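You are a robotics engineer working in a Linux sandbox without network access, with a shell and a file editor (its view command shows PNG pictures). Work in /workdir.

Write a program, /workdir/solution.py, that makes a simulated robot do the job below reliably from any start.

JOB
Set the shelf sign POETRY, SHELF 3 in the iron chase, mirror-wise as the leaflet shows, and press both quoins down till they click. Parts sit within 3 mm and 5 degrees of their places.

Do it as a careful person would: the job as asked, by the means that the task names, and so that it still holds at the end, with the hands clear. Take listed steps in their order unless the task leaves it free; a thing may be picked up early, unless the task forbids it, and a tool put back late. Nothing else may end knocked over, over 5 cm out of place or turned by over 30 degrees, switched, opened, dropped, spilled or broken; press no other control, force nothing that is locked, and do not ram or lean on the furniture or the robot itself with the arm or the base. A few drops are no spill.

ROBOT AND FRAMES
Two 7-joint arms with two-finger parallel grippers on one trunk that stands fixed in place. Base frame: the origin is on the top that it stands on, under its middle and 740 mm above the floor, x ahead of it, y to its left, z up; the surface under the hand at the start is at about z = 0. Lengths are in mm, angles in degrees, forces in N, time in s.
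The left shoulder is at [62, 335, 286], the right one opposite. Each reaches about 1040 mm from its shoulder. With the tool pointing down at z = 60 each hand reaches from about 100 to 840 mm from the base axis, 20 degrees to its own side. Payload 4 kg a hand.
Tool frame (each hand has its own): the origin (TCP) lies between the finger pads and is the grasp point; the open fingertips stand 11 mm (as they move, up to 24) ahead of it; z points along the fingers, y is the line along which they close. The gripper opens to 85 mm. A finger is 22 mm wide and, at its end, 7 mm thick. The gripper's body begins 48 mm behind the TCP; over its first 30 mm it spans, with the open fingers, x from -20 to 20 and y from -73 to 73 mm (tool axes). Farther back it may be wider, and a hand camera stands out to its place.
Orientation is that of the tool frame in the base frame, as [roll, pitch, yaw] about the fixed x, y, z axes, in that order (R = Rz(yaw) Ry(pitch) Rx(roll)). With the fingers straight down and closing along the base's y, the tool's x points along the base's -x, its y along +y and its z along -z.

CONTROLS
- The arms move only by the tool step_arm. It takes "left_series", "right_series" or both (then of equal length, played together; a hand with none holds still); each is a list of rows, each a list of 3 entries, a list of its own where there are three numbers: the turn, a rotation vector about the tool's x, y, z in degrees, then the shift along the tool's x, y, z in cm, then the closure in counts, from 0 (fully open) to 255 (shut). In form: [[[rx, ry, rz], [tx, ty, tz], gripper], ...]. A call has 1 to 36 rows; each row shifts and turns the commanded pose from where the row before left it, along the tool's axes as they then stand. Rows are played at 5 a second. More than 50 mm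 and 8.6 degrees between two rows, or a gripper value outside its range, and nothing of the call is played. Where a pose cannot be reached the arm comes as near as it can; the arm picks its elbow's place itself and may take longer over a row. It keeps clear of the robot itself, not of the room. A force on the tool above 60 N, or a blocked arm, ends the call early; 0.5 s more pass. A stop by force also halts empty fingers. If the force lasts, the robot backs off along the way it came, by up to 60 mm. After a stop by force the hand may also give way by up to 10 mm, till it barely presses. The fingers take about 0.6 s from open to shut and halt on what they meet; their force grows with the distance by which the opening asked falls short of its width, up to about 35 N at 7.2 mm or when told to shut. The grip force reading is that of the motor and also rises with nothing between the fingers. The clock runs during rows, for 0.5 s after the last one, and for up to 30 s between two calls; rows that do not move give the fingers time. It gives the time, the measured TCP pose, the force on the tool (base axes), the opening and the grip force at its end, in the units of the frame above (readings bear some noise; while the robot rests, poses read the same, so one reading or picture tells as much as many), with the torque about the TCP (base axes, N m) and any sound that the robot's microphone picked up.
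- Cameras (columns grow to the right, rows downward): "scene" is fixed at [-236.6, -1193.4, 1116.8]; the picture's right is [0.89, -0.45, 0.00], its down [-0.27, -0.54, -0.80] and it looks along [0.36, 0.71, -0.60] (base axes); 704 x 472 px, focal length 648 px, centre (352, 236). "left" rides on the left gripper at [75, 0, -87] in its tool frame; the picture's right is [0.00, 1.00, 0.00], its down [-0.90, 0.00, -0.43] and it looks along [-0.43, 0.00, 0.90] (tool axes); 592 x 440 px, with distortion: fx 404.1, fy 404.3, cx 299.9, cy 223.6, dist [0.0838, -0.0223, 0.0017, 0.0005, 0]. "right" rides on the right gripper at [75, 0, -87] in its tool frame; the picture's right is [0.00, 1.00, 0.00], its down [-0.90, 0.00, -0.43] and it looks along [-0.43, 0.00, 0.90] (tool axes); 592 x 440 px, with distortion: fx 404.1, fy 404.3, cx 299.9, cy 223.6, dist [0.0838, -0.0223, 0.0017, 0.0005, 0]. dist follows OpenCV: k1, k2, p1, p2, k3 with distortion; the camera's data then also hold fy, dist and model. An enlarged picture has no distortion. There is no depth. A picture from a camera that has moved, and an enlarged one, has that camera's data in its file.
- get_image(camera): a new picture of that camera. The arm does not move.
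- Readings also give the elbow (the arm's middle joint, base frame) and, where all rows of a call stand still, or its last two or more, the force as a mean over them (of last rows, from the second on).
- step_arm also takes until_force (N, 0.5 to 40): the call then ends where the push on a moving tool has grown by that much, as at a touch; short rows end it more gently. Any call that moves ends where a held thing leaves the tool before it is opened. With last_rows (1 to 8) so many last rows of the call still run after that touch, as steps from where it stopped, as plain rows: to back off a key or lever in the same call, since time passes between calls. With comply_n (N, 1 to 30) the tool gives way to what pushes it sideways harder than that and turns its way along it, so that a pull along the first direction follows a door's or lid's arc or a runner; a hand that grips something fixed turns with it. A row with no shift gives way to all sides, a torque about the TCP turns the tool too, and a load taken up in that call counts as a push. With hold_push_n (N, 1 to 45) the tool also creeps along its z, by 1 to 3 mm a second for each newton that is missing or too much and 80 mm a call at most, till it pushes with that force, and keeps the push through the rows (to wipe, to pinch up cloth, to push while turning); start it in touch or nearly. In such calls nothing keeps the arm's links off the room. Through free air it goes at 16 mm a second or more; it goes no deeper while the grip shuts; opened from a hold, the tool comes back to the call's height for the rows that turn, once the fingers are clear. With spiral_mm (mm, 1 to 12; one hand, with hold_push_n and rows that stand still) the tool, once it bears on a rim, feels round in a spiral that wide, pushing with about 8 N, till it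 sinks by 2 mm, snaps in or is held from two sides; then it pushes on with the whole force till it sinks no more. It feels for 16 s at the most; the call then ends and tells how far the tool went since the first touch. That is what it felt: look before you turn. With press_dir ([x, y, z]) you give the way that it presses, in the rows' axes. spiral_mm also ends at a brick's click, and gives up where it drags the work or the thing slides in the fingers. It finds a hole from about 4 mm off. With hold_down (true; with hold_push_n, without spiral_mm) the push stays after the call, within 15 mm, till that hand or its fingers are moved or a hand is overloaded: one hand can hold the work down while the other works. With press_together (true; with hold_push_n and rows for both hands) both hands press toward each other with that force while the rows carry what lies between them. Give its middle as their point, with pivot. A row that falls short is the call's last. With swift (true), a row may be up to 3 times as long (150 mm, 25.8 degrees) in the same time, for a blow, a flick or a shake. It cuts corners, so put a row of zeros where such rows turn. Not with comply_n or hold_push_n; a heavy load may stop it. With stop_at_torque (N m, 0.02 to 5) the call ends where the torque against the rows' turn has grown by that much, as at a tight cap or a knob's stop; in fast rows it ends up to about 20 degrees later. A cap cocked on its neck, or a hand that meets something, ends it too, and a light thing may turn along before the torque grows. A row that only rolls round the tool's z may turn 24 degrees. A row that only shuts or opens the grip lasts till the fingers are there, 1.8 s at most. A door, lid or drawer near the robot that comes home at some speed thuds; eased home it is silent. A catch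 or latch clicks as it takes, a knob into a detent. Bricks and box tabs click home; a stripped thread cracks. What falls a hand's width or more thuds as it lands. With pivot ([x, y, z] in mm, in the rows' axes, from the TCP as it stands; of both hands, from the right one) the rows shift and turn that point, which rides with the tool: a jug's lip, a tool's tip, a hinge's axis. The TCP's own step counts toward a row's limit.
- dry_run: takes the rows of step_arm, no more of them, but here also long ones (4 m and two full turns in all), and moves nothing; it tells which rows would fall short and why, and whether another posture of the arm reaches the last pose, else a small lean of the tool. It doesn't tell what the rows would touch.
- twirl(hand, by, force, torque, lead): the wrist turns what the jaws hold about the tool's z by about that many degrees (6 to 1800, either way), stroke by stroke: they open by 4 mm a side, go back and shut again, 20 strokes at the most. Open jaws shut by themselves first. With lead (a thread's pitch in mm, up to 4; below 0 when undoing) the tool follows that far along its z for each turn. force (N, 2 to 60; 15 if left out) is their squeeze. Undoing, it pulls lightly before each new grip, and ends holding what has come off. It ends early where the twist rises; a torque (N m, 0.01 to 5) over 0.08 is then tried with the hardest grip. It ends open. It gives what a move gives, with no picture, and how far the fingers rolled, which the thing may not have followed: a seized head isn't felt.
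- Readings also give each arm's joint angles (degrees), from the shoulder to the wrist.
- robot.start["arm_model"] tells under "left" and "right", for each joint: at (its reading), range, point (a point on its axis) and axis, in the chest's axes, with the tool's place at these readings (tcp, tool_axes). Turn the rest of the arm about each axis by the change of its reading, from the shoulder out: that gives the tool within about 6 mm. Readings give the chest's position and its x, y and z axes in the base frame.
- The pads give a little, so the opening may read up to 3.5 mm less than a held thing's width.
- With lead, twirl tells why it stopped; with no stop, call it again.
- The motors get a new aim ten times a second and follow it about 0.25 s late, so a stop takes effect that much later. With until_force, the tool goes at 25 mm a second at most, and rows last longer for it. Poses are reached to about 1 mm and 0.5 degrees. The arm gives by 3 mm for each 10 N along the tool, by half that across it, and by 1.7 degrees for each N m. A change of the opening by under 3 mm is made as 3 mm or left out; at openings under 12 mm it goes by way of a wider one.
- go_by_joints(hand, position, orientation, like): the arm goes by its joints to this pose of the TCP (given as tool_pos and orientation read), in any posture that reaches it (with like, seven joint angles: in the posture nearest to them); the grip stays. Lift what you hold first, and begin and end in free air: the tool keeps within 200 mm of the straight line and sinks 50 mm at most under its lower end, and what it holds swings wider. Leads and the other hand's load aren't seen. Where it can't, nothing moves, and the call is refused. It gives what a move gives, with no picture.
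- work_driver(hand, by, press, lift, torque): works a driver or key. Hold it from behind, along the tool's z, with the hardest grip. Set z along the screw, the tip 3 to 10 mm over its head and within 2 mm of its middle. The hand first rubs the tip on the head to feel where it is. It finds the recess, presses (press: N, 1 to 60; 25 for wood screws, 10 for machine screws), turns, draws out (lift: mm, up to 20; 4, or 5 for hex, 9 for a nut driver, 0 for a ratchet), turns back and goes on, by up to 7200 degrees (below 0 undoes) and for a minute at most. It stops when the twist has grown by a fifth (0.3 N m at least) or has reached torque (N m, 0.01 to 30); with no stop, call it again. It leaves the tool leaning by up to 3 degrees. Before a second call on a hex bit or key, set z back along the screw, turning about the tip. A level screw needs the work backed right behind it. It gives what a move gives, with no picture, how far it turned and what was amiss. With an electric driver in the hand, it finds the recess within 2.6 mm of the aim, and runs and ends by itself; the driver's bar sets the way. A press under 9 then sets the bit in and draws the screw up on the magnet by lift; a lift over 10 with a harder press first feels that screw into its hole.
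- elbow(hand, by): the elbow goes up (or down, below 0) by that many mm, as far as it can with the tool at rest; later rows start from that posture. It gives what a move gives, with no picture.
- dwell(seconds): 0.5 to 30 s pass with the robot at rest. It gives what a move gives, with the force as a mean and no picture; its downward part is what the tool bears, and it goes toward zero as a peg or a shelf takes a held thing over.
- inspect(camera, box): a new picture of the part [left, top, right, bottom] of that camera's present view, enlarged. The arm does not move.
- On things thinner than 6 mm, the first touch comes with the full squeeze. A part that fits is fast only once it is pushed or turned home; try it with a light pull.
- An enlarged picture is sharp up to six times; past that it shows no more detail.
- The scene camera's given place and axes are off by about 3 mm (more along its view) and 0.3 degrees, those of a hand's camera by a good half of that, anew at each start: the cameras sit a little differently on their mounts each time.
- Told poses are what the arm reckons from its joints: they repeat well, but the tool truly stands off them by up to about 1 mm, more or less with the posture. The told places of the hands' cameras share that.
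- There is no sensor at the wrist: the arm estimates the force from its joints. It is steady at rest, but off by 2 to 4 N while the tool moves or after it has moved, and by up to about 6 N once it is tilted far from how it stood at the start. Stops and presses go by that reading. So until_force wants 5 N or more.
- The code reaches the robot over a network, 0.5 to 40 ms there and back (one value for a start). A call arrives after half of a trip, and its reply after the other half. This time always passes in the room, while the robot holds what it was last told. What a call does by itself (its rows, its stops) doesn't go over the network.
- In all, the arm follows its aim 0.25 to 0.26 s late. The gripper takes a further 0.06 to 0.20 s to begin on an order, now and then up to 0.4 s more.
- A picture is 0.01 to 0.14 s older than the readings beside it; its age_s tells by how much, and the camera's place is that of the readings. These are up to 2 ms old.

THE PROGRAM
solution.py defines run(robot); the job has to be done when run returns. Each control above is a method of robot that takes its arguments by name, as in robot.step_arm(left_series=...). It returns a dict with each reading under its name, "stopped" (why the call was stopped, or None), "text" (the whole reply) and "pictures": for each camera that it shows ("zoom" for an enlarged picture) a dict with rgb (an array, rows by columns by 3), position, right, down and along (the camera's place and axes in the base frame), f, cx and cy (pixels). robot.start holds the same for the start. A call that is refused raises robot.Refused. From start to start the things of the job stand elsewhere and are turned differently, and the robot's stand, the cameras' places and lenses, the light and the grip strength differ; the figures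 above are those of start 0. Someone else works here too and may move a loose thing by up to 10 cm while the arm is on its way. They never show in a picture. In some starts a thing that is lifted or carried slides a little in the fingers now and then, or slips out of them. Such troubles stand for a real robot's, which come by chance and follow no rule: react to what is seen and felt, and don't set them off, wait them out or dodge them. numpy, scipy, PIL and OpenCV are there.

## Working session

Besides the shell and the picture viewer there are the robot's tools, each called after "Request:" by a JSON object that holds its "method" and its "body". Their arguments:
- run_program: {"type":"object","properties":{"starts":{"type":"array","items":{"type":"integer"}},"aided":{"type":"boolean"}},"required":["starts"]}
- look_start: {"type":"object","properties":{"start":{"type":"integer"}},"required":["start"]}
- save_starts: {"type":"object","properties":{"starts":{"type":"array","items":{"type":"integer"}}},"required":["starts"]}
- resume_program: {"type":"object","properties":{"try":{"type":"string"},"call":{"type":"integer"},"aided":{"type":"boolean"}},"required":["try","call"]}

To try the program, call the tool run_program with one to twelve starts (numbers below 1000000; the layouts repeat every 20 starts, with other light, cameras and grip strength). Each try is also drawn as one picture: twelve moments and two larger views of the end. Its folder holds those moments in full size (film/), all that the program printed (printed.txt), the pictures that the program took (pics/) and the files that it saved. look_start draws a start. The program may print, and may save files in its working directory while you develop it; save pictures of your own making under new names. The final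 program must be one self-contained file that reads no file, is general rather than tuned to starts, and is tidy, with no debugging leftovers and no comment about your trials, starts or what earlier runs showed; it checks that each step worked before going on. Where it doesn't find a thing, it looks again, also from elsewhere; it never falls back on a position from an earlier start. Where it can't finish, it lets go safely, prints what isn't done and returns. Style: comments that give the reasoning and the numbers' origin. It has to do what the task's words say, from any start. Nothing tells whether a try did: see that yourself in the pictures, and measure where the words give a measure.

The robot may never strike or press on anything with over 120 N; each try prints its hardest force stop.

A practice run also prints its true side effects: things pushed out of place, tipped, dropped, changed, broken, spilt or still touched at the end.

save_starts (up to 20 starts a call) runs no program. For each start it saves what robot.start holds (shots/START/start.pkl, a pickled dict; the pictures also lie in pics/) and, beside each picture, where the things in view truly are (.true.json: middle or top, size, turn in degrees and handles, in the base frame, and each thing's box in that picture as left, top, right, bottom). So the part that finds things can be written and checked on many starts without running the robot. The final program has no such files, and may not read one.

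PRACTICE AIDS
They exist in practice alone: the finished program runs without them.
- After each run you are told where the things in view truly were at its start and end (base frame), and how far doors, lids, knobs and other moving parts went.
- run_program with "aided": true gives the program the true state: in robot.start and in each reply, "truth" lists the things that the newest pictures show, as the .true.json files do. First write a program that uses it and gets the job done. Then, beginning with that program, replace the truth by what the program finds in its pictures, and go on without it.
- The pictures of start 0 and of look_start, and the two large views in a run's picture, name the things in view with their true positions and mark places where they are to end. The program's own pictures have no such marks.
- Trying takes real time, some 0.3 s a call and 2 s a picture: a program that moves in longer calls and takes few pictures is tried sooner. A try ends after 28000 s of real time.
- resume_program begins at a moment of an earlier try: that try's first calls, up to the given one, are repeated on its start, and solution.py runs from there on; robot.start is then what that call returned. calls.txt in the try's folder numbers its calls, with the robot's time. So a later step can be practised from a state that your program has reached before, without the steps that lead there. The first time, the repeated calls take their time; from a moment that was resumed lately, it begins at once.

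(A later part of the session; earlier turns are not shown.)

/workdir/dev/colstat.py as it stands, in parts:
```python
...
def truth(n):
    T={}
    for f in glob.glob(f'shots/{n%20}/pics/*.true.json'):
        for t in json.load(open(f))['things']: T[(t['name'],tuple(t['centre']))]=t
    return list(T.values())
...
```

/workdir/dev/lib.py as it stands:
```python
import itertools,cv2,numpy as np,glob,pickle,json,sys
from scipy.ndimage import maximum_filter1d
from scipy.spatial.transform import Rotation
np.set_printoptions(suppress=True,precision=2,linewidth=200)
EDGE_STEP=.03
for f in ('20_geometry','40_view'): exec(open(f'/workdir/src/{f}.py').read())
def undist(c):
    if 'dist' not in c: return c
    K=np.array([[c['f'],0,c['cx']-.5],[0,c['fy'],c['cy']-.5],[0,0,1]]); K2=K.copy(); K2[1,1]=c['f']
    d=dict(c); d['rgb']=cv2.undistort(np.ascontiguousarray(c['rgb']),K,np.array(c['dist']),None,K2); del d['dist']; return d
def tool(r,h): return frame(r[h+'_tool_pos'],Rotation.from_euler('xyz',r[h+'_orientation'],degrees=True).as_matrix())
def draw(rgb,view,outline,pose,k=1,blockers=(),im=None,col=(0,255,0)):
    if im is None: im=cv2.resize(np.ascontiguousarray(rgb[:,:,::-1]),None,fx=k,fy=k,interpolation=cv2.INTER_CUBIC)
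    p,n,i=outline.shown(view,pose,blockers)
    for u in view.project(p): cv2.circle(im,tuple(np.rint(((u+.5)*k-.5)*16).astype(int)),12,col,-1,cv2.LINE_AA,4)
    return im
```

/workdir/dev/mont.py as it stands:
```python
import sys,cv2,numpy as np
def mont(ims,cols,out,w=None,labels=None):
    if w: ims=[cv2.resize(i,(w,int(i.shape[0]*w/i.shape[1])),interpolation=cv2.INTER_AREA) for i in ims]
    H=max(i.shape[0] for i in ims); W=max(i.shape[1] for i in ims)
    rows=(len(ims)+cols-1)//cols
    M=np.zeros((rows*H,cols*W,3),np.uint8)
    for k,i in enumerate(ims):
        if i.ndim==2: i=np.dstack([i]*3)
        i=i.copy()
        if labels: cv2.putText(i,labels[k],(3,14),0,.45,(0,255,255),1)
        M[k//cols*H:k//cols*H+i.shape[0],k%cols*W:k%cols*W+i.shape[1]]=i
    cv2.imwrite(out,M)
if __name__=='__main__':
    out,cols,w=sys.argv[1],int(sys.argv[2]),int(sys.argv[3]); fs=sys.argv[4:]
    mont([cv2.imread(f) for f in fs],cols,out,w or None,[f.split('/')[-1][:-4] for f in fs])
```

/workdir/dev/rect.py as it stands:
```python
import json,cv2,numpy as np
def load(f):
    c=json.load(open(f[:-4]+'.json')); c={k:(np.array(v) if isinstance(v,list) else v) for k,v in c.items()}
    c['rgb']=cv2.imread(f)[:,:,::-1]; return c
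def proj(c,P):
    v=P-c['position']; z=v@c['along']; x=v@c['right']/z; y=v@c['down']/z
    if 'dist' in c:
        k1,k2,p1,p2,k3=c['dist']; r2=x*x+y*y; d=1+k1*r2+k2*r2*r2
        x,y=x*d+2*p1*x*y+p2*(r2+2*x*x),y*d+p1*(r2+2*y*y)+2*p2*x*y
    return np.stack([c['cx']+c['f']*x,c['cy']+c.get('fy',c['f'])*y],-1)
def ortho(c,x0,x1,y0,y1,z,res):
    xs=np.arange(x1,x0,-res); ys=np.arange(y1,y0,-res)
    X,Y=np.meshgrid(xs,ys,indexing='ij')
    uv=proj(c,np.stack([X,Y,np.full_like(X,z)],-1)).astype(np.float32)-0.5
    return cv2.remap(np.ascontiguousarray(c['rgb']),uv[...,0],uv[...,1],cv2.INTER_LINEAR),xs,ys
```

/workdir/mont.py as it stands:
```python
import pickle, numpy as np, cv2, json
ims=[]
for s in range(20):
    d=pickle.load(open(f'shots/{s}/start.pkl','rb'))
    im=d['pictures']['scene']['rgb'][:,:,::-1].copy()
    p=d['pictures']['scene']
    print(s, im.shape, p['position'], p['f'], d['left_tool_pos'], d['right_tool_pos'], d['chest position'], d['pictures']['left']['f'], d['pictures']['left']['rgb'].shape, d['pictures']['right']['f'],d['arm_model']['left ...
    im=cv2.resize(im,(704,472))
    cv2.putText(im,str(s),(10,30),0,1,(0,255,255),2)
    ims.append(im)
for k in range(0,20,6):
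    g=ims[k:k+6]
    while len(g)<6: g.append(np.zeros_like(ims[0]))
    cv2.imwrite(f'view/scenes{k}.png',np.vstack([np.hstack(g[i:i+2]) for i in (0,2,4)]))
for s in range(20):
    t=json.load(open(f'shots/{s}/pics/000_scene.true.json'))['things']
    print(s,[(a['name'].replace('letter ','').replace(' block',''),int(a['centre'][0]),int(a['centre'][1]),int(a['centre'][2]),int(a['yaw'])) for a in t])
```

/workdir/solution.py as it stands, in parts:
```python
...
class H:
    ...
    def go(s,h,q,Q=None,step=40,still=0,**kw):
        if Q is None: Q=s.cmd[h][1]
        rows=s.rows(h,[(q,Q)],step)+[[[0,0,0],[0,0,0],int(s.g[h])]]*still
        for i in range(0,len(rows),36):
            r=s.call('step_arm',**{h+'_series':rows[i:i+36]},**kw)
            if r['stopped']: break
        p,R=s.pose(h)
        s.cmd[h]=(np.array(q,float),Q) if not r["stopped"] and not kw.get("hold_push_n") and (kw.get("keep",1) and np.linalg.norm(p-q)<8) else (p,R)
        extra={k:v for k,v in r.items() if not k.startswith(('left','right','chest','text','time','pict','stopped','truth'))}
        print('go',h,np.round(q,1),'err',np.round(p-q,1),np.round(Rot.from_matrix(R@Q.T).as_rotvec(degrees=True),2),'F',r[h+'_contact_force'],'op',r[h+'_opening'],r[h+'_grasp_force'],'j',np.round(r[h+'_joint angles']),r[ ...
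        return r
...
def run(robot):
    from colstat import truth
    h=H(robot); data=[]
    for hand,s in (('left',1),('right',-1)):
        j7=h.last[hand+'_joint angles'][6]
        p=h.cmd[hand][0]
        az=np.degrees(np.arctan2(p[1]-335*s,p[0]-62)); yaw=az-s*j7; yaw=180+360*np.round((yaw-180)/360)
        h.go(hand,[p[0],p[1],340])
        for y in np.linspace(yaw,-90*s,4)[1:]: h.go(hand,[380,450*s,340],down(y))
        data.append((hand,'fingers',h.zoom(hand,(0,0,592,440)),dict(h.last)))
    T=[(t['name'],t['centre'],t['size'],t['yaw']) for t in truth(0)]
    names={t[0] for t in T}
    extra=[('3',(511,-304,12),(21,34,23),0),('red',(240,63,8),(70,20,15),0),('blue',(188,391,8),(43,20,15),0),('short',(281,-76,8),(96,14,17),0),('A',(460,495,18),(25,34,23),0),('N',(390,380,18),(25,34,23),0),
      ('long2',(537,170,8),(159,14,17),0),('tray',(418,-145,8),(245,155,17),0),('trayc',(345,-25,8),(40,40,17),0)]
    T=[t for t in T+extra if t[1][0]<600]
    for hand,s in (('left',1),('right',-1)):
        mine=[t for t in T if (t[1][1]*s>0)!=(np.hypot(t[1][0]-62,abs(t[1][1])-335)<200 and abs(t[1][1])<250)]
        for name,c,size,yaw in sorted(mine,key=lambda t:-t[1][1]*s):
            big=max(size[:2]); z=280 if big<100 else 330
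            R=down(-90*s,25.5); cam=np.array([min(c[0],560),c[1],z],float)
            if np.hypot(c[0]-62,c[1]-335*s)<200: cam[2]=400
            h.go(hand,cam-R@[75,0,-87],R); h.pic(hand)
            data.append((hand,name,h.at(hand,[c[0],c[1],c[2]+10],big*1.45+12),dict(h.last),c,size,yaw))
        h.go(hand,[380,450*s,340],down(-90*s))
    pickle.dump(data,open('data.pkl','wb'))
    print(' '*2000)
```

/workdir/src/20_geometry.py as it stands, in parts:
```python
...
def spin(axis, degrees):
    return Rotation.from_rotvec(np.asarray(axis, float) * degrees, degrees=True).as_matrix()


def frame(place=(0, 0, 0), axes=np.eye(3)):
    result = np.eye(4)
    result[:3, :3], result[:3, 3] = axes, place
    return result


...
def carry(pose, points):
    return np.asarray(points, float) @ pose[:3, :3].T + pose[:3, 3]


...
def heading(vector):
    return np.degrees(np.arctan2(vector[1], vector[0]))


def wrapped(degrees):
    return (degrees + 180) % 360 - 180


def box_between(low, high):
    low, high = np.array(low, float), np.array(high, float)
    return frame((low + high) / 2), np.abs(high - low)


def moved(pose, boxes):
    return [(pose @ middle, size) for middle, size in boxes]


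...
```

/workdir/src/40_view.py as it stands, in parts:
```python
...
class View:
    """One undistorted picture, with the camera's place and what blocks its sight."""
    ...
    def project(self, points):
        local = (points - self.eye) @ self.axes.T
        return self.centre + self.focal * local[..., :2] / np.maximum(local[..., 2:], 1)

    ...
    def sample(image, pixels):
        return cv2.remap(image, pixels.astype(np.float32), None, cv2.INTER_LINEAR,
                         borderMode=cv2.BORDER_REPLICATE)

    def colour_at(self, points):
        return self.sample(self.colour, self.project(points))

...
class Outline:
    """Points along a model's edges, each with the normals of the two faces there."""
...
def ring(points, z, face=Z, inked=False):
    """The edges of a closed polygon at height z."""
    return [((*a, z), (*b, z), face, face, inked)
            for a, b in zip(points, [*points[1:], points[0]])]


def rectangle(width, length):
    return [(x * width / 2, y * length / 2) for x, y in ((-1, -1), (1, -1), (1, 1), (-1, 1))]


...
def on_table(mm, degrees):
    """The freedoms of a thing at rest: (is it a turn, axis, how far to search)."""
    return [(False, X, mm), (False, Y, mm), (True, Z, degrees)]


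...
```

View /workdir/view/a.png

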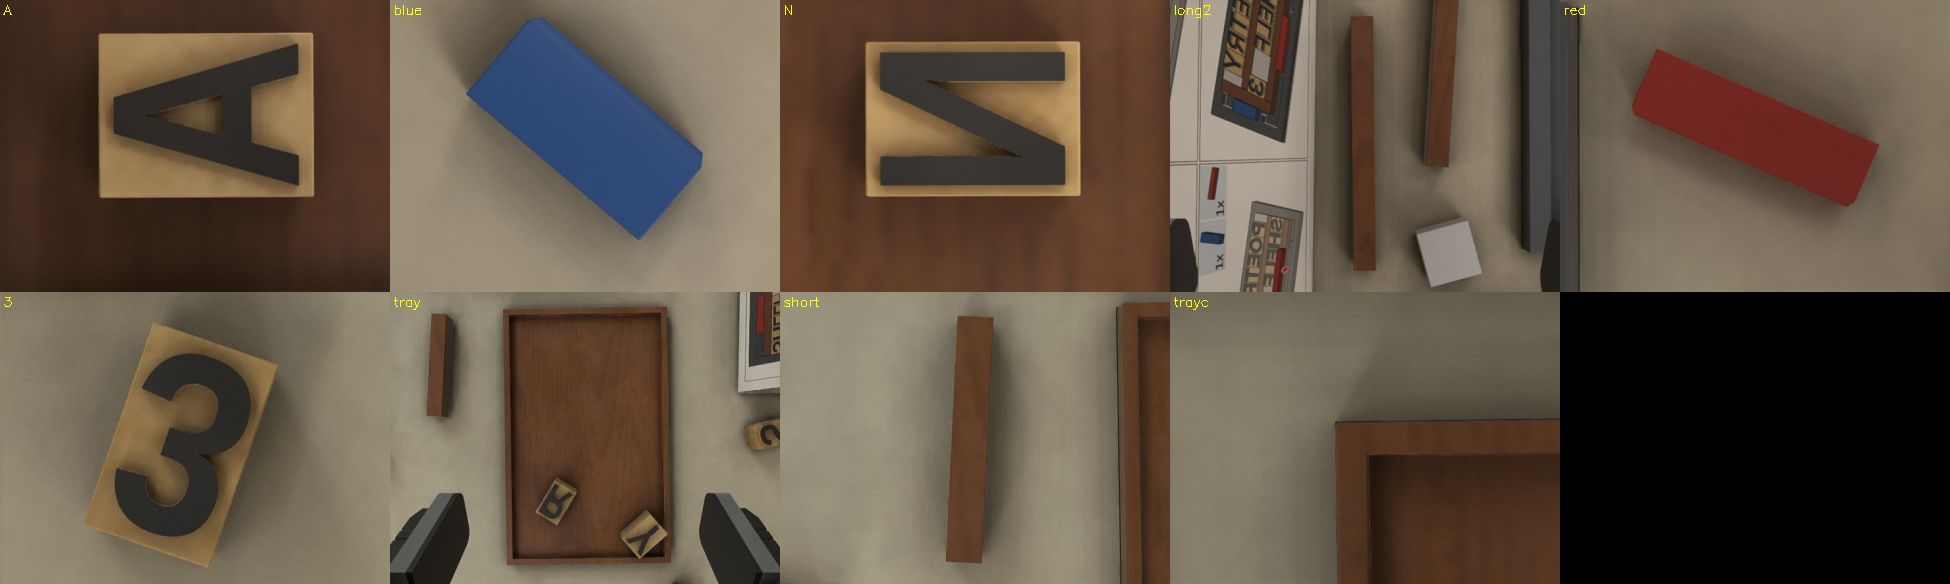

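```bash
cd /workdir; sed -i "s#f'shots/#f'/workdir/shots/#" dev/colstat.py; sed -i "s/T=\[t for t in T+extra if/T=[t for t in T if/; s/    print(' '\*2000)/    print('.'*2000)/" solution.py; sed -i "s/        print('go',h/        0 and print('go',h/; s/print('.'\*2000)/pass/" solution.py
```

```text
(no output)
```

Request:
{"method": "run_program", "body": {"starts": [0]}}

```text
start 0: the program ran to its end; ended at 60 s after 57 calls; force stops 0; side effects: none; picture: runs/012_start0/film.png
truly, at the start (base frame, mm): iron chase middle [365.0, 130.0, 8.0], turned -90.0 degrees; narrow quad middle [153.0, 169.0, 9.0], turned 36.0 degrees; letter p block middle [201.0, -149.0, 12.0], turned -122.0 degrees; letter o block middle [149.0, 113.0, 12.0], turned 93.0 degrees; letter e block middle [616.0, 404.0, 12.0], turned 86.0 degrees; letter t block middle [249.0, 217.0, 12.0], turned -47.0 degrees; letter r block middle [391.0, -201.0, 18.0], turned 149.0 degrees; letter y block middle [472.0, -232.0, 18.0], turned 132.0 degrees; narrow quad middle [347.0, -337.0, 9.0], turned 157.0 degrees; long reglet middle [487.0, 105.0, 9.0], turned -94.0 degrees; letter s block middle [592.0, -138.0, 12.0], turned -76.0 degrees; letter h block middle [534.0, 329.0, 12.0], turned -173.0 degrees; letter e block middle [276.0, 362.0, 12.0], turned 168.0 degrees; letter l block middle [201.0, 279.0, 12.0], turned -17.0 degrees; letter f block middle [348.0, 597.0, 12.0], turned -57.0 degrees; word space block middle [485.0, 238.0, 9.0], turned -165.0 degrees
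truly, at the end (base frame, mm): iron chase middle [365.0, 130.0, 8.0], turned -90.0 degrees; narrow quad middle [153.0, 169.0, 9.0], turned 36.0 degrees; letter p block middle [201.0, -149.0, 12.0], turned -122.0 degrees; letter o block middle [149.0, 113.0, 12.0], turned 93.0 degrees; letter e block middle [616.0, 404.0, 12.0], turned 86.0 degrees; letter t block middle [249.0, 217.0, 12.0], turned -47.0 degrees; letter r block middle [391.0, -201.0, 18.0], turned 149.0 degrees; letter y block middle [472.0, -232.0, 18.0], turned 132.0 degrees; narrow quad middle [347.0, -337.0, 9.0], turned 157.0 degrees; long reglet middle [487.0, 105.0, 9.0], turned -94.0 degrees; letter s block middle [592.0, -138.0, 12.0], turned -76.0 degrees; letter h block middle [534.0, 329.0, 12.0], turned -173.0 degrees; letter l block middle [201.0, 279.0, 12.0], turned -17.0 degrees; letter f block middle [348.0, 597.0, 12.0], turned -57.0 degrees; word space block middle [485.0, 238.0, 9.0], turned -165.0 degrees; figure three block middle [509.0, -303.0, 12.0], turned 161.0 degrees
```

```bash
cd /workdir; cat >> dev/lib.py <<'E'
def pad_outline():
    yi,yo,zt,zb,x=44.3,49.6,7.8,-26.3,11
    E=[]
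    for s in(1,-1):
        q=[(x,s*yi,zb),(x,s*yi,zt-2),(x,s*yo,zt-2),(x,s*yo,zb)]
        E+=[(q[0],q[1],X,X,False),(q[2],q[3],X,X,False)]+[(q[3],q[0],X,X,False)]*3+[((x,s*yi,zt),(x,s*yo,zt),X,X,False)]*2
    return Outline(E,1.)
def calib(pic,T):
    c=dict(undist(pic))
    for k in('right','down','along'): c[k]=np.array(c[k])@T[:3,:3]
    P,s=fit([View(c,(75,0,-86.8))],pad_outline(),np.eye(4),[(False,a,7) for a in(X,Y,Z)],rounds=5)
    return np.array([75,0,-86.8])-P[:3,3],s
E
cat > dev/glyphs.py <<'E'
import sys; sys.path.insert(0,'/workdir/dev')
from lib import *
from mont import mont
from scipy.optimize import minimize
G={};ims=[]
for run in('011','012'):
    d=pickle.load(open(f'runs/{run}_start0/data.pkl','rb')); M={}
    for x in d:
        h,name,pic,r=x[:4]; T=tool(r,h)
        if name=='fingers': M[h],s=calib(pic,T); print(h,M[h],s); continue
        if name in('iron chase','tray','trayc'): continue
        c,size,yaw=x[4:]; size=np.array(size,float); v=View(pic,carry(T,M[h])); z0=6 if c[2]>15 else 0
        letter=size[2]==23; H=20 if letter else size[2]
        if name=='3': yaw=161
        if name in'AN': yaw=-90; size[0]=26 if name=='A' else 24
        yaws={'red':[-23+90,23+90],'blue':[-50,50,40,-40],'short':[88,92],'long2':[90]}.get(name,[yaw])
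        O=Outline(ring(rectangle(*size[:2]),H),.5)
        P,s=max((fit([v],O,frame((c[0],c[1],z0),spin(Z,y)),on_table(6,8),rounds=5) for y in yaws),key=lambda a:a[1])
        # sides one by one
        off=[]
        for ax,sg in((0,1),(0,-1),(1,1),(1,-1)):
            t=np.linspace(-.35,.35,40)*size[1-ax]; o=np.arange(-1.6,1.6,.02); Q=np.zeros((40,len(o),3)); Q[...,ax]=sg*size[ax]/2+o; Q[...,1-ax]=t[:,None]; Q[...,2]=H
            C=v.colour_at(carry(P,Q)).mean(0)*[3,3,.5]; g=np.linalg.norm(C[6:]-C[:-6],axis=1); off.append(sg*size[ax]/2+o[3:-3][g.argmax()])
        w,l=off[0]-off[1],off[2]-off[3]; P=P@frame(((off[0]+off[1])/2,(off[2]+off[3])/2,0))
        print(name,'size %.2f %.2f'%(w,l),'dev',P[:2,3]-c[:2],round(wrapped(heading(P[:3,0])-yaw),1),round(s,2),'view',(v.eye-P[:3,3])@P[:3,:3])
        if letter:
            k=name.split()[1].upper() if 'letter' in name else name
            res=.05; xs=np.arange(-15,15,res); ys=np.arange(18,-18,-res); Xg,Yg=np.meshgrid(xs,ys)
            rgb=v.sample(cv2.GaussianBlur(pic['rgb'].astype(np.float32),(0,0),.7),v.project(carry(P,np.dstack([Xg,Yg,0*Xg+23]))))
            f=np.log(rgb[...,0]+8)-np.log(rgb[...,2]+8); inb=(abs(Xg)<w/2-.5)&(abs(Yg)<16.3)
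            lo,hi=np.percentile(f[inb],[15,85]); m=((f<(lo+hi)/2)&inb).astype(np.uint8)
            m=(cv2.GaussianBlur(m.astype(np.float32),(0,0),1.5)>.5).astype(np.uint8)
            cs,hier=cv2.findContours(m,cv2.RETR_CCOMP,cv2.CHAIN_APPROX_NONE); polys=[]
            im=np.clip(rgb[:,:,::-1],0,255).astype(np.uint8).copy()
            for cc in cs:
                if cv2.contourArea(cc)<1500: continue
                a=cv2.approxPolyDP(cc,4.2,True)[:,0]; polys.append(np.c_[xs[a[:,0]],ys[a[:,1]]]); cv2.polylines(im,[a],True,(0,255,0),2)
            G[k]=(w,polys,[cc[:,0] for cc in cs if cv2.contourArea(cc)>1500]); ims.append(im); al=np.vstack(polys); print('   ',[len(p) for p in polys],al.min(0),al.max(0))
pickle.dump(G,open('dev/glyphs.pkl','wb')); mont(ims,7,'view/a.png',270)
E
python3 dev/glyphs.py
```

```text
left [ 76.1    0.5  -89.07] 0.8674870056575019
right [ 77.18   0.02 -86.97] 0.8303262969712772
A size 26.32 34.36 dev [-1.07 -4.2 ] 0.1 0.86 view [ -4.95   0.1  276.16]
    [12, 5] [-11.  -14.4] [10.85 14.45]
blue size 43.88 20.88 dev [-0.01 -3.35] -40.5 0.64 view [ -3.37   1.21 402.31]
N size 24.82 34.36 dev [ 0.99 -3.56] -0.1 0.74 view [ -4.9   -2.44 276.16]
    [14] [-10.35 -14.5 ] [10.35 14.5 ]
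long2 size 158.70 14.26 dev [ 2.28 -1.65] 90.3 0.87 view [  1.42   3.2  332.41]
red size 69.38 21.48 dev [-2.09  1.69] 121.7 0.24 view [ -2.58  -0.11 283.01]
3 size 21.24 34.38 dev [-1.96  0.38] 0.2 0.8 view [ -2.36  -2.01 280.88]
    [49] [ -8.65 -14.45] [ 8.6  14.45]
short size 95.76 13.94 dev [-1.99  1.15] 87.3 0.89 view [  0.62  -0.98 281.13]
left [ 76.1    0.5  -89.07] 0.8674870056575019
right [ 77.18   0.02 -86.97] 0.8303262969712772
letter f block size 17.62 34.24 dev [-0.84  0.58] 0.5 0.79 view [  0.1   -0.43 282.3 ]
    [14] [ -6.8 -14.4] [ 8.3 14.4]
letter e block size 19.80 34.34 dev [0.41 0.08] 0.3 0.72 view [  1.98   0.84 282.4 ]
    [16] [ -7.75 -14.4 ] [ 7.85 14.45]
letter h block size 25.76 34.34 dev [ 0.05 -0.12] 0.3 0.75 view [  1.15  -0.83 282.86]
    [17] [-11.  -14.5] [10.8 14.5]
letter l block size 16.90 34.32 dev [-0.75  0.04] 0.2 0.65 view [  0.38  -0.71 402.46]
    [9] [ -6.5 -14.4] [ 7.9  14.45]
word space block size 33.18 34.20 dev [0.83 0.17] -0.2 0.85 view [  1.43   1.09 282.46]
letter t block size 22.34 34.26 dev [0.24 0.12] 0.1 0.79 view [ -0.64  -1.5  282.75]
    [11] [ -9.   -14.45] [ 9.15 14.4 ]
letter o block size 25.32 34.26 dev [ 0.43 -0.14] -0.0 0.76 view [  1.33 -64.94 298.26]
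    [27, 17] [-10.7  -14.45] [10.7 14.5]
long reglet size 158.72 14.02 dev [ 0.94 -0.97] 0.2 0.87 view [ -0.77  -0.98 332.06]
narrow quad size 12.08 34.10 dev [0.28 0.08] -0.6 0.85 view [  1.33  -1.53 280.01]
letter y block size 24.26 34.28 dev [-0.15  0.02] -0.5 0.89 view [  1.12  -0.84 275.03]
    [10] [ -9.85 -14.4 ] [ 9.95 14.4 ]
letter r block size 23.24 34.28 dev [ 0.55 -0.4 ] -0.1 0.87 view [  1.25  -1.96 275.53]
    [19, 10] [ -9.45 -14.45] [ 9.7  14.45]
letter p block size 20.28 34.24 dev [0.45 0.42] 0.5 0.72 view [-11.97  35.22 281.03]
    [15, 11] [ -8.2  -14.45] [ 9.6 14.5]
letter s block size 22.80 35.22 dev [ 0.24 -0.68] 0.0 0.63 view [-10.51 -30.52 279.58]
    [47] [ -9.4  -14.05] [ 9.4  14.95]
narrow quad size 12.08 34.06 dev [0.28 0.08] -0.1 0.85 view [  1.33   0.81 280.53]
```

View /workdir/view/a.png

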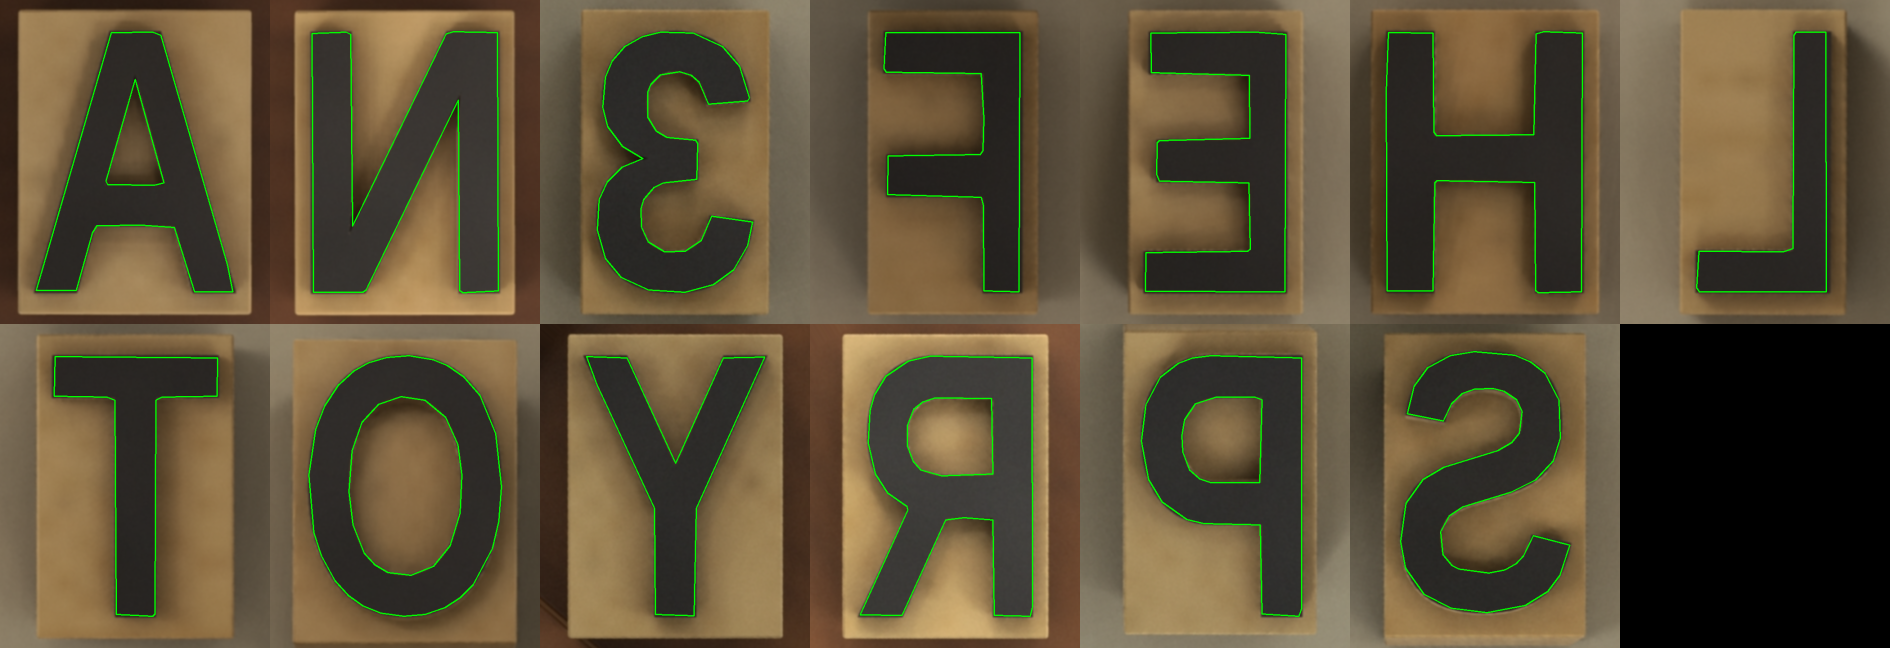

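```bash
cd /workdir; cat > dev/meas.py <<'E'
import sys; sys.path.insert(0,'/workdir/dev')
from lib import *
from mont import mont
from colstat import truth
d=pickle.load(open('runs/011_start0/data.pkl','rb')); M={}; ims=[]
for x in d:
    h,name,pic,r=x[:4]; T=tool(r,h)
    if name=='fingers': M[h],s=calib(pic,T); continue
    if name not in('red','blue'): continue
    c=x[4]; size=(71.7,20.5) if name=='red' else (43.8,20.5); v=View(pic,carry(T,M[h]))
    P,s=fit([v],Outline(ring(rectangle(*size),15),.5),frame((c[0],c[1],0),spin(Z,157 if name=='red' else -40)),on_table(6,8),rounds=5)
    res=.1; xs=np.arange(-40,40,res); ys=np.arange(14,-14,-res); Xg,Yg=np.meshgrid(xs,ys)
    C=v.colour_at(carry(P,np.dstack([Xg,Yg,0*Xg+15]))); rgb=v.sample(pic['rgb'],v.project(carry(P,np.dstack([Xg,Yg,0*Xg+15])))); ims.append(rgb[:,:,::-1])
    f=rgb[...,1].astype(float); m=f<(np.median(f[100:180,300:500])+np.median(f[5:25]))/2*.85
    print(name,s,'len',m[100:180].sum(1).mean()*res,'wid',m[:,300:500].sum(0).mean()*res, [round(m[k].sum()*res,1) for k in list(range(36,66,3))+list(range(214,246,3))])
mont(ims,1,'view/a.png',1600)
# tray + leaflet from the wide views
def views(s):
    d=pickle.load(open(f'runs/010_start{s}/data.pkl','rb')); V=[]
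    for x in d:
        if x[0] in('left','right'):
            c=undist(x[1]); al,dn=c['along'],c['down']; R=np.array([-.43*al-.903*dn,c['right'],.903*al-.43*dn]).T; T=frame(c['position']-R@[75,0,-86.8],R)
            m,_=calib(c,T); V.append(View(c,carry(T,m),moved(T,[box_between((-20,s*40,-60),(12,s*90,12)) for s in(1,-1)])))
    return V
V=views(100)
from scipy.optimize import minimize
def sc(E,P,V): 
    O=Outline(E,3); return fit(V,O,P,on_table(5,2))
best=[]
P=frame((418,-145,0),spin(Z,90))
for h in (12,14,16,18,20,22):
    r=[]
    for L in (238,240,242,244):
        for W in(148,150,152,154): r.append((round(sc(ring(rectangle(L,W),h)+ring(rectangle(L-12,W-12),h),P,V)[1],3),L,W))
    print(h,max(r))
P=frame((590,112,0))
for W in(416,420,424,428,432):
  r=[]
  for lean in(20,23,26,29,32):
    t=np.array([np.sin(np.radians(lean)),0,np.cos(np.radians(lean))])*290; n=np.array([-.87,0,.5]); a,b=np.array([0,W/2,2]),np.array([0,-W/2,2])
    E=[(a,b,n,n,False),(a,a+t,n,n,False),(b,b+t,n,n,False)]; p,s=fit(V,Outline(E,3),frame((568,112,0)),on_table(25,2)); r.append((round(s,3),lean,p[:2,3].round(1).tolist()))
  print(W,max(r))
E
python3 dev/meas.py
```

```text
blue 0.8688621582952625 len 46.588750000000005 wid 21.566000000000003 [np.float64(43.1), np.float64(43.6), np.float64(43.6), np.float64(43.6), np.float64(43.7), np.float64(43.7), np.float64(43.8), np.float64(43.9), np.float64(44.7), np.float64(45.3), np.float64(45.0), np.float64(45.2), np.float64(44.8), np.float64(40.4), np.float64(24.7), np.float64(23.0), np.float64(32.9), np.float64(41.6), np.float64(41.6), np.float64(41.2), np.float64(39.1)]
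red 0.9086123482019868 len 71.59 wid 20.616 [np.float64(0.0), np.float64(71.4), np.float64(71.5), np.float64(71.5), np.float64(71.5), np.float64(71.5), np.float64(71.5), np.float64(71.5), np.float64(71.5), np.float64(71.5), np.float64(71.6), np.float64(71.5), np.float64(71.5), np.float64(71.2), np.float64(70.7), np.float64(70.3), np.float64(69.9), np.float64(69.4), np.float64(69.0), np.float64(68.5), np.float64(4.3)]
12 (np.float64(0.808), 244, 154)
14 (np.float64(0.811), 244, 154)
16 (np.float64(0.799), 244, 154)
18 (np.float64(0.789), 244, 154)
20 (np.float64(0.792), 238, 154)
22 (np.float64(0.797), 238, 152)
416 (np.float64(0.76), 29, [570.1, 108.5])
420 (np.float64(0.823), 29, [570.3, 113.2])
424 (np.float64(0.821), 26, [570.5, 113.2])
428 (np.float64(0.762), 29, [570.5, 116.4])
432 (np.float64(0.767), 29, [570.5, 118.2])
```

View /workdir/view/a.png

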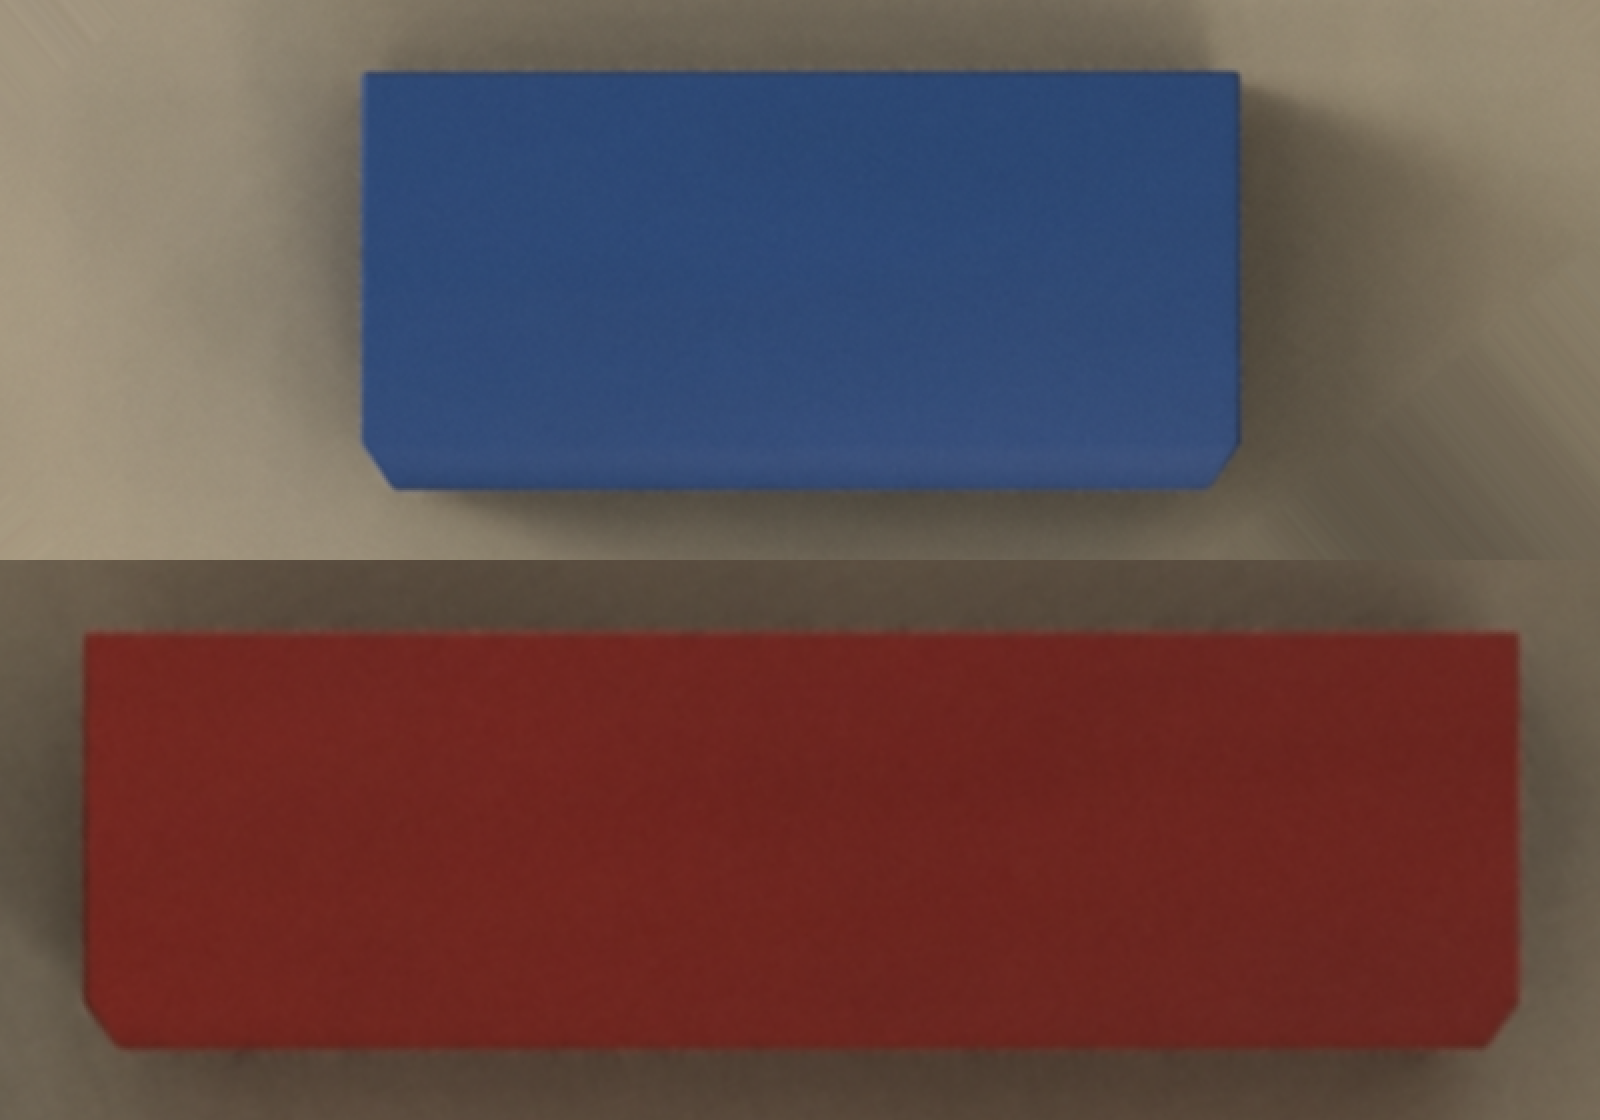

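```bash
cd /workdir; ls src dev; cat > dev/meas2.py <<'E'
import sys; sys.path.insert(0,'/workdir/dev')
from lib import *
from mont import mont
def views(s):
    d=pickle.load(open(f'runs/010_start{s}/data.pkl','rb')); V=[]
    for x in d:
        if x[0] in('left','right'):
            c=undist(x[1]); al,dn=c['along'],c['down']; R=np.array([-.43*al-.903*dn,c['right'],.903*al-.43*dn]).T; T=frame(c['position']-R@[75,0,-86.8],R)
            m,_=calib(c,T); V.append(View(c,carry(T,m),moved(T,[box_between((-20,s*40,-60),(12,s*90,12)) for s in(1,-1)])))
    return V
V=views(100)[:1]+views(100)[3:5]
P=frame((418,-145,0),spin(Z,90))
for h in (10,12,14,16,18,20):
    r=[]
    for L in (240,242,244,246):
        for W in(152,154,156):
            r.append((round(fit(V,Outline(ring(rectangle(L-12,W-12),h)+ring(rectangle(L,W),h),4),P,on_table(4,2),rounds=3)[1],3),L,W))
    print(h,max(r))
ims=[]
for run,nm in(('011','tray'),('011','short'),('012','letter y block'),('012','iron chase')):
  d=pickle.load(open(f'runs/{run}_start0/data.pkl','rb')); M={}
  for x in d:
    h,name,pic,r=x[:4]; T=tool(r,h)
    if name=='fingers': M[h],s=calib(pic,T); continue
    if name==nm:
        v=View(pic,carry(T,M[h])); g=(255*(pic['rgb']/255.)**.7).astype(np.uint8)
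        if nm=='iron chase':
            P,s=fit([v],Outline(ring(rectangle(217,139),15)+ring(rectangle(189,111),15),2),frame((365,130,0),spin(Z,-90)),on_table(4,2)); print(P[:3,3],s,v.eye)
            def prof(ax,lo,hi,t0,t1):
                o=np.arange(lo,hi,.05); t=np.linspace(t0,t1,30); Q=np.zeros((30,len(o),3)); Q[...,ax]=o; Q[...,1-ax]=t[:,None]; Q[...,2]=15
                C=v.colour_at(carry(P,Q)).mean(0)[:,2]; g=abs(C[8:]-C[:-8]); k=[i for i in range(10,len(g)-10) if g[i]==g[i-10:i+10].max() and g[i]>.03]; return [(round(o[i+4],1),round(float(g[i]),2)) for i in k]
            print('x',prof(0,-115,115,35,45)); print('y',prof(1,-75,75,60,80)); print('near lugs',prof(0,-60,80,-53,-49)); print('left lugs',prof(1,-40,50,-92,-88))
            print(prof(1,-60,-35,-27,-24),prof(0,-100,-75,31,34))
        ims.append(g[:,:,::-1])
mont(ims,2,'view/a.png',800)
# finger back corner, from two openings
d=pickle.load(open('runs/010_start100/data.pkl','rb')); c=d[2][1]; z=d[3][1]
al,dn=c['along'],c['down']; R=np.array([-.43*al-.903*dn,c['right'],.903*al-.43*dn]).T; T=frame(c['position']-R@[75,0,-86.8],R); m,_=calib(c,T)
K=np.array([[c['f'],0,c['cx']],[0,c['fy'],c['cy']],[0,0,1]]); A=np.array([c['right'],c['down'],c['along']])@R
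tip=lambda o:-32.85+np.sqrt(57.1**2-(o/2-6)**2)
for a,b in(((430,155),(935,98)),((362,200),(890,135)),((275,318),(848,226))):
    u=cv2.undistortPoints(np.array([[[a[0]/4,270+a[1]/4]]]),K,np.array(c['dist']))[0,0]; r1=np.r_[u,1]@A
    r2=np.array([((b[0]-800)/2-z['cx'])/z['f'],(80+b[1]/2-z['cy'])/z['f'],1])@A
    o1=m-[0,-42.5,tip(85)]; o2=m-[0,-24.1,tip(48.2)]
    t=np.linalg.lstsq(np.c_[r1,-r2],o2-o1,rcond=None)[0]; print('back corner (x, out, from tip)',o1+r1*t[0],o2+r2*t[1])
E
python3 dev/meas2.py
```

```text
dev:
__pycache__
base0.py
colstat.py
fing.py
glyphs.pkl
glyphs.py
lib.py
m1.py
m2.py
meas.py
mont.py
mosaic.py
rect.py

src:
20_geometry.py
40_view.py
10 (np.float64(0.837), 244, 156)
12 (np.float64(0.84), 244, 156)
14 (np.float64(0.834), 244, 156)
16 (np.float64(0.824), 244, 154)
18 (np.float64(0.814), 244, 154)
20 (np.float64(0.804), 242, 154)
[365.48 129.07   0.  ] 0.7929355212851957 [364.26 127.96 332.6 ]
x [(np.float64(-109.0), 0.04), (np.float64(-95.2), 0.11), (np.float64(-91.3), 0.04), (np.float64(88.5), 0.04), (np.float64(91.3), 0.04), (np.float64(94.6), 0.1)]
y [(np.float64(-56.1), 0.2), (np.float64(-53.9), 0.14), (np.float64(-52.8), 0.08), (np.float64(-50.7), 0.08), (np.float64(53.6), 0.03), (np.float64(55.7), 0.09), (np.float64(69.0), 0.08), (np.float64(72.4), 0.05)]
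near lugs [(np.float64(-37.0), 0.04), (np.float64(-34.2), 0.04), (np.float64(-30.3), 0.42), (np.float64(-21.0), 0.3), (np.float64(-18.7), 0.05), (np.float64(44.4), 0.05), (np.float64(46.6), 0.06), (np.float64(48.8), 0.26), (np.float64(50.5), 0.17), (np.float64(59.4), 0.3), (np.float64(62.8), 0.04)]
left lugs [(np.float64(-23.8), 0.24), (np.float64(-15.1), 0.29), (np.float64(-12.8), 0.08), (np.float64(28.7), 0.18), (np.float64(37.5), 0.25), (np.float64(39.7), 0.05)]
[(np.float64(-56.9), 0.08), (np.float64(-55.1), 0.08), (np.float64(-46.9), 0.17), (np.float64(-45.2), 0.04), (np.float64(-42.9), 0.06)] [(np.float64(-95.8), 0.06), (np.float64(-94.1), 0.07), (np.float64(-85.8), 0.07), (np.float64(-83.7), 0.07), (np.float64(-80.8), 0.04)]
back corner (x, out, from tip) [  6.76 -11.72  -6.08] [  6.84 -11.74  -6.04]
back corner (x, out, from tip) [  7.44 -13.54 -11.65] [  7.41 -13.54 -11.66]
back corner (x, out, from tip) [  8.11 -12.99 -23.15] [  8.21 -13.03 -23.09]
```

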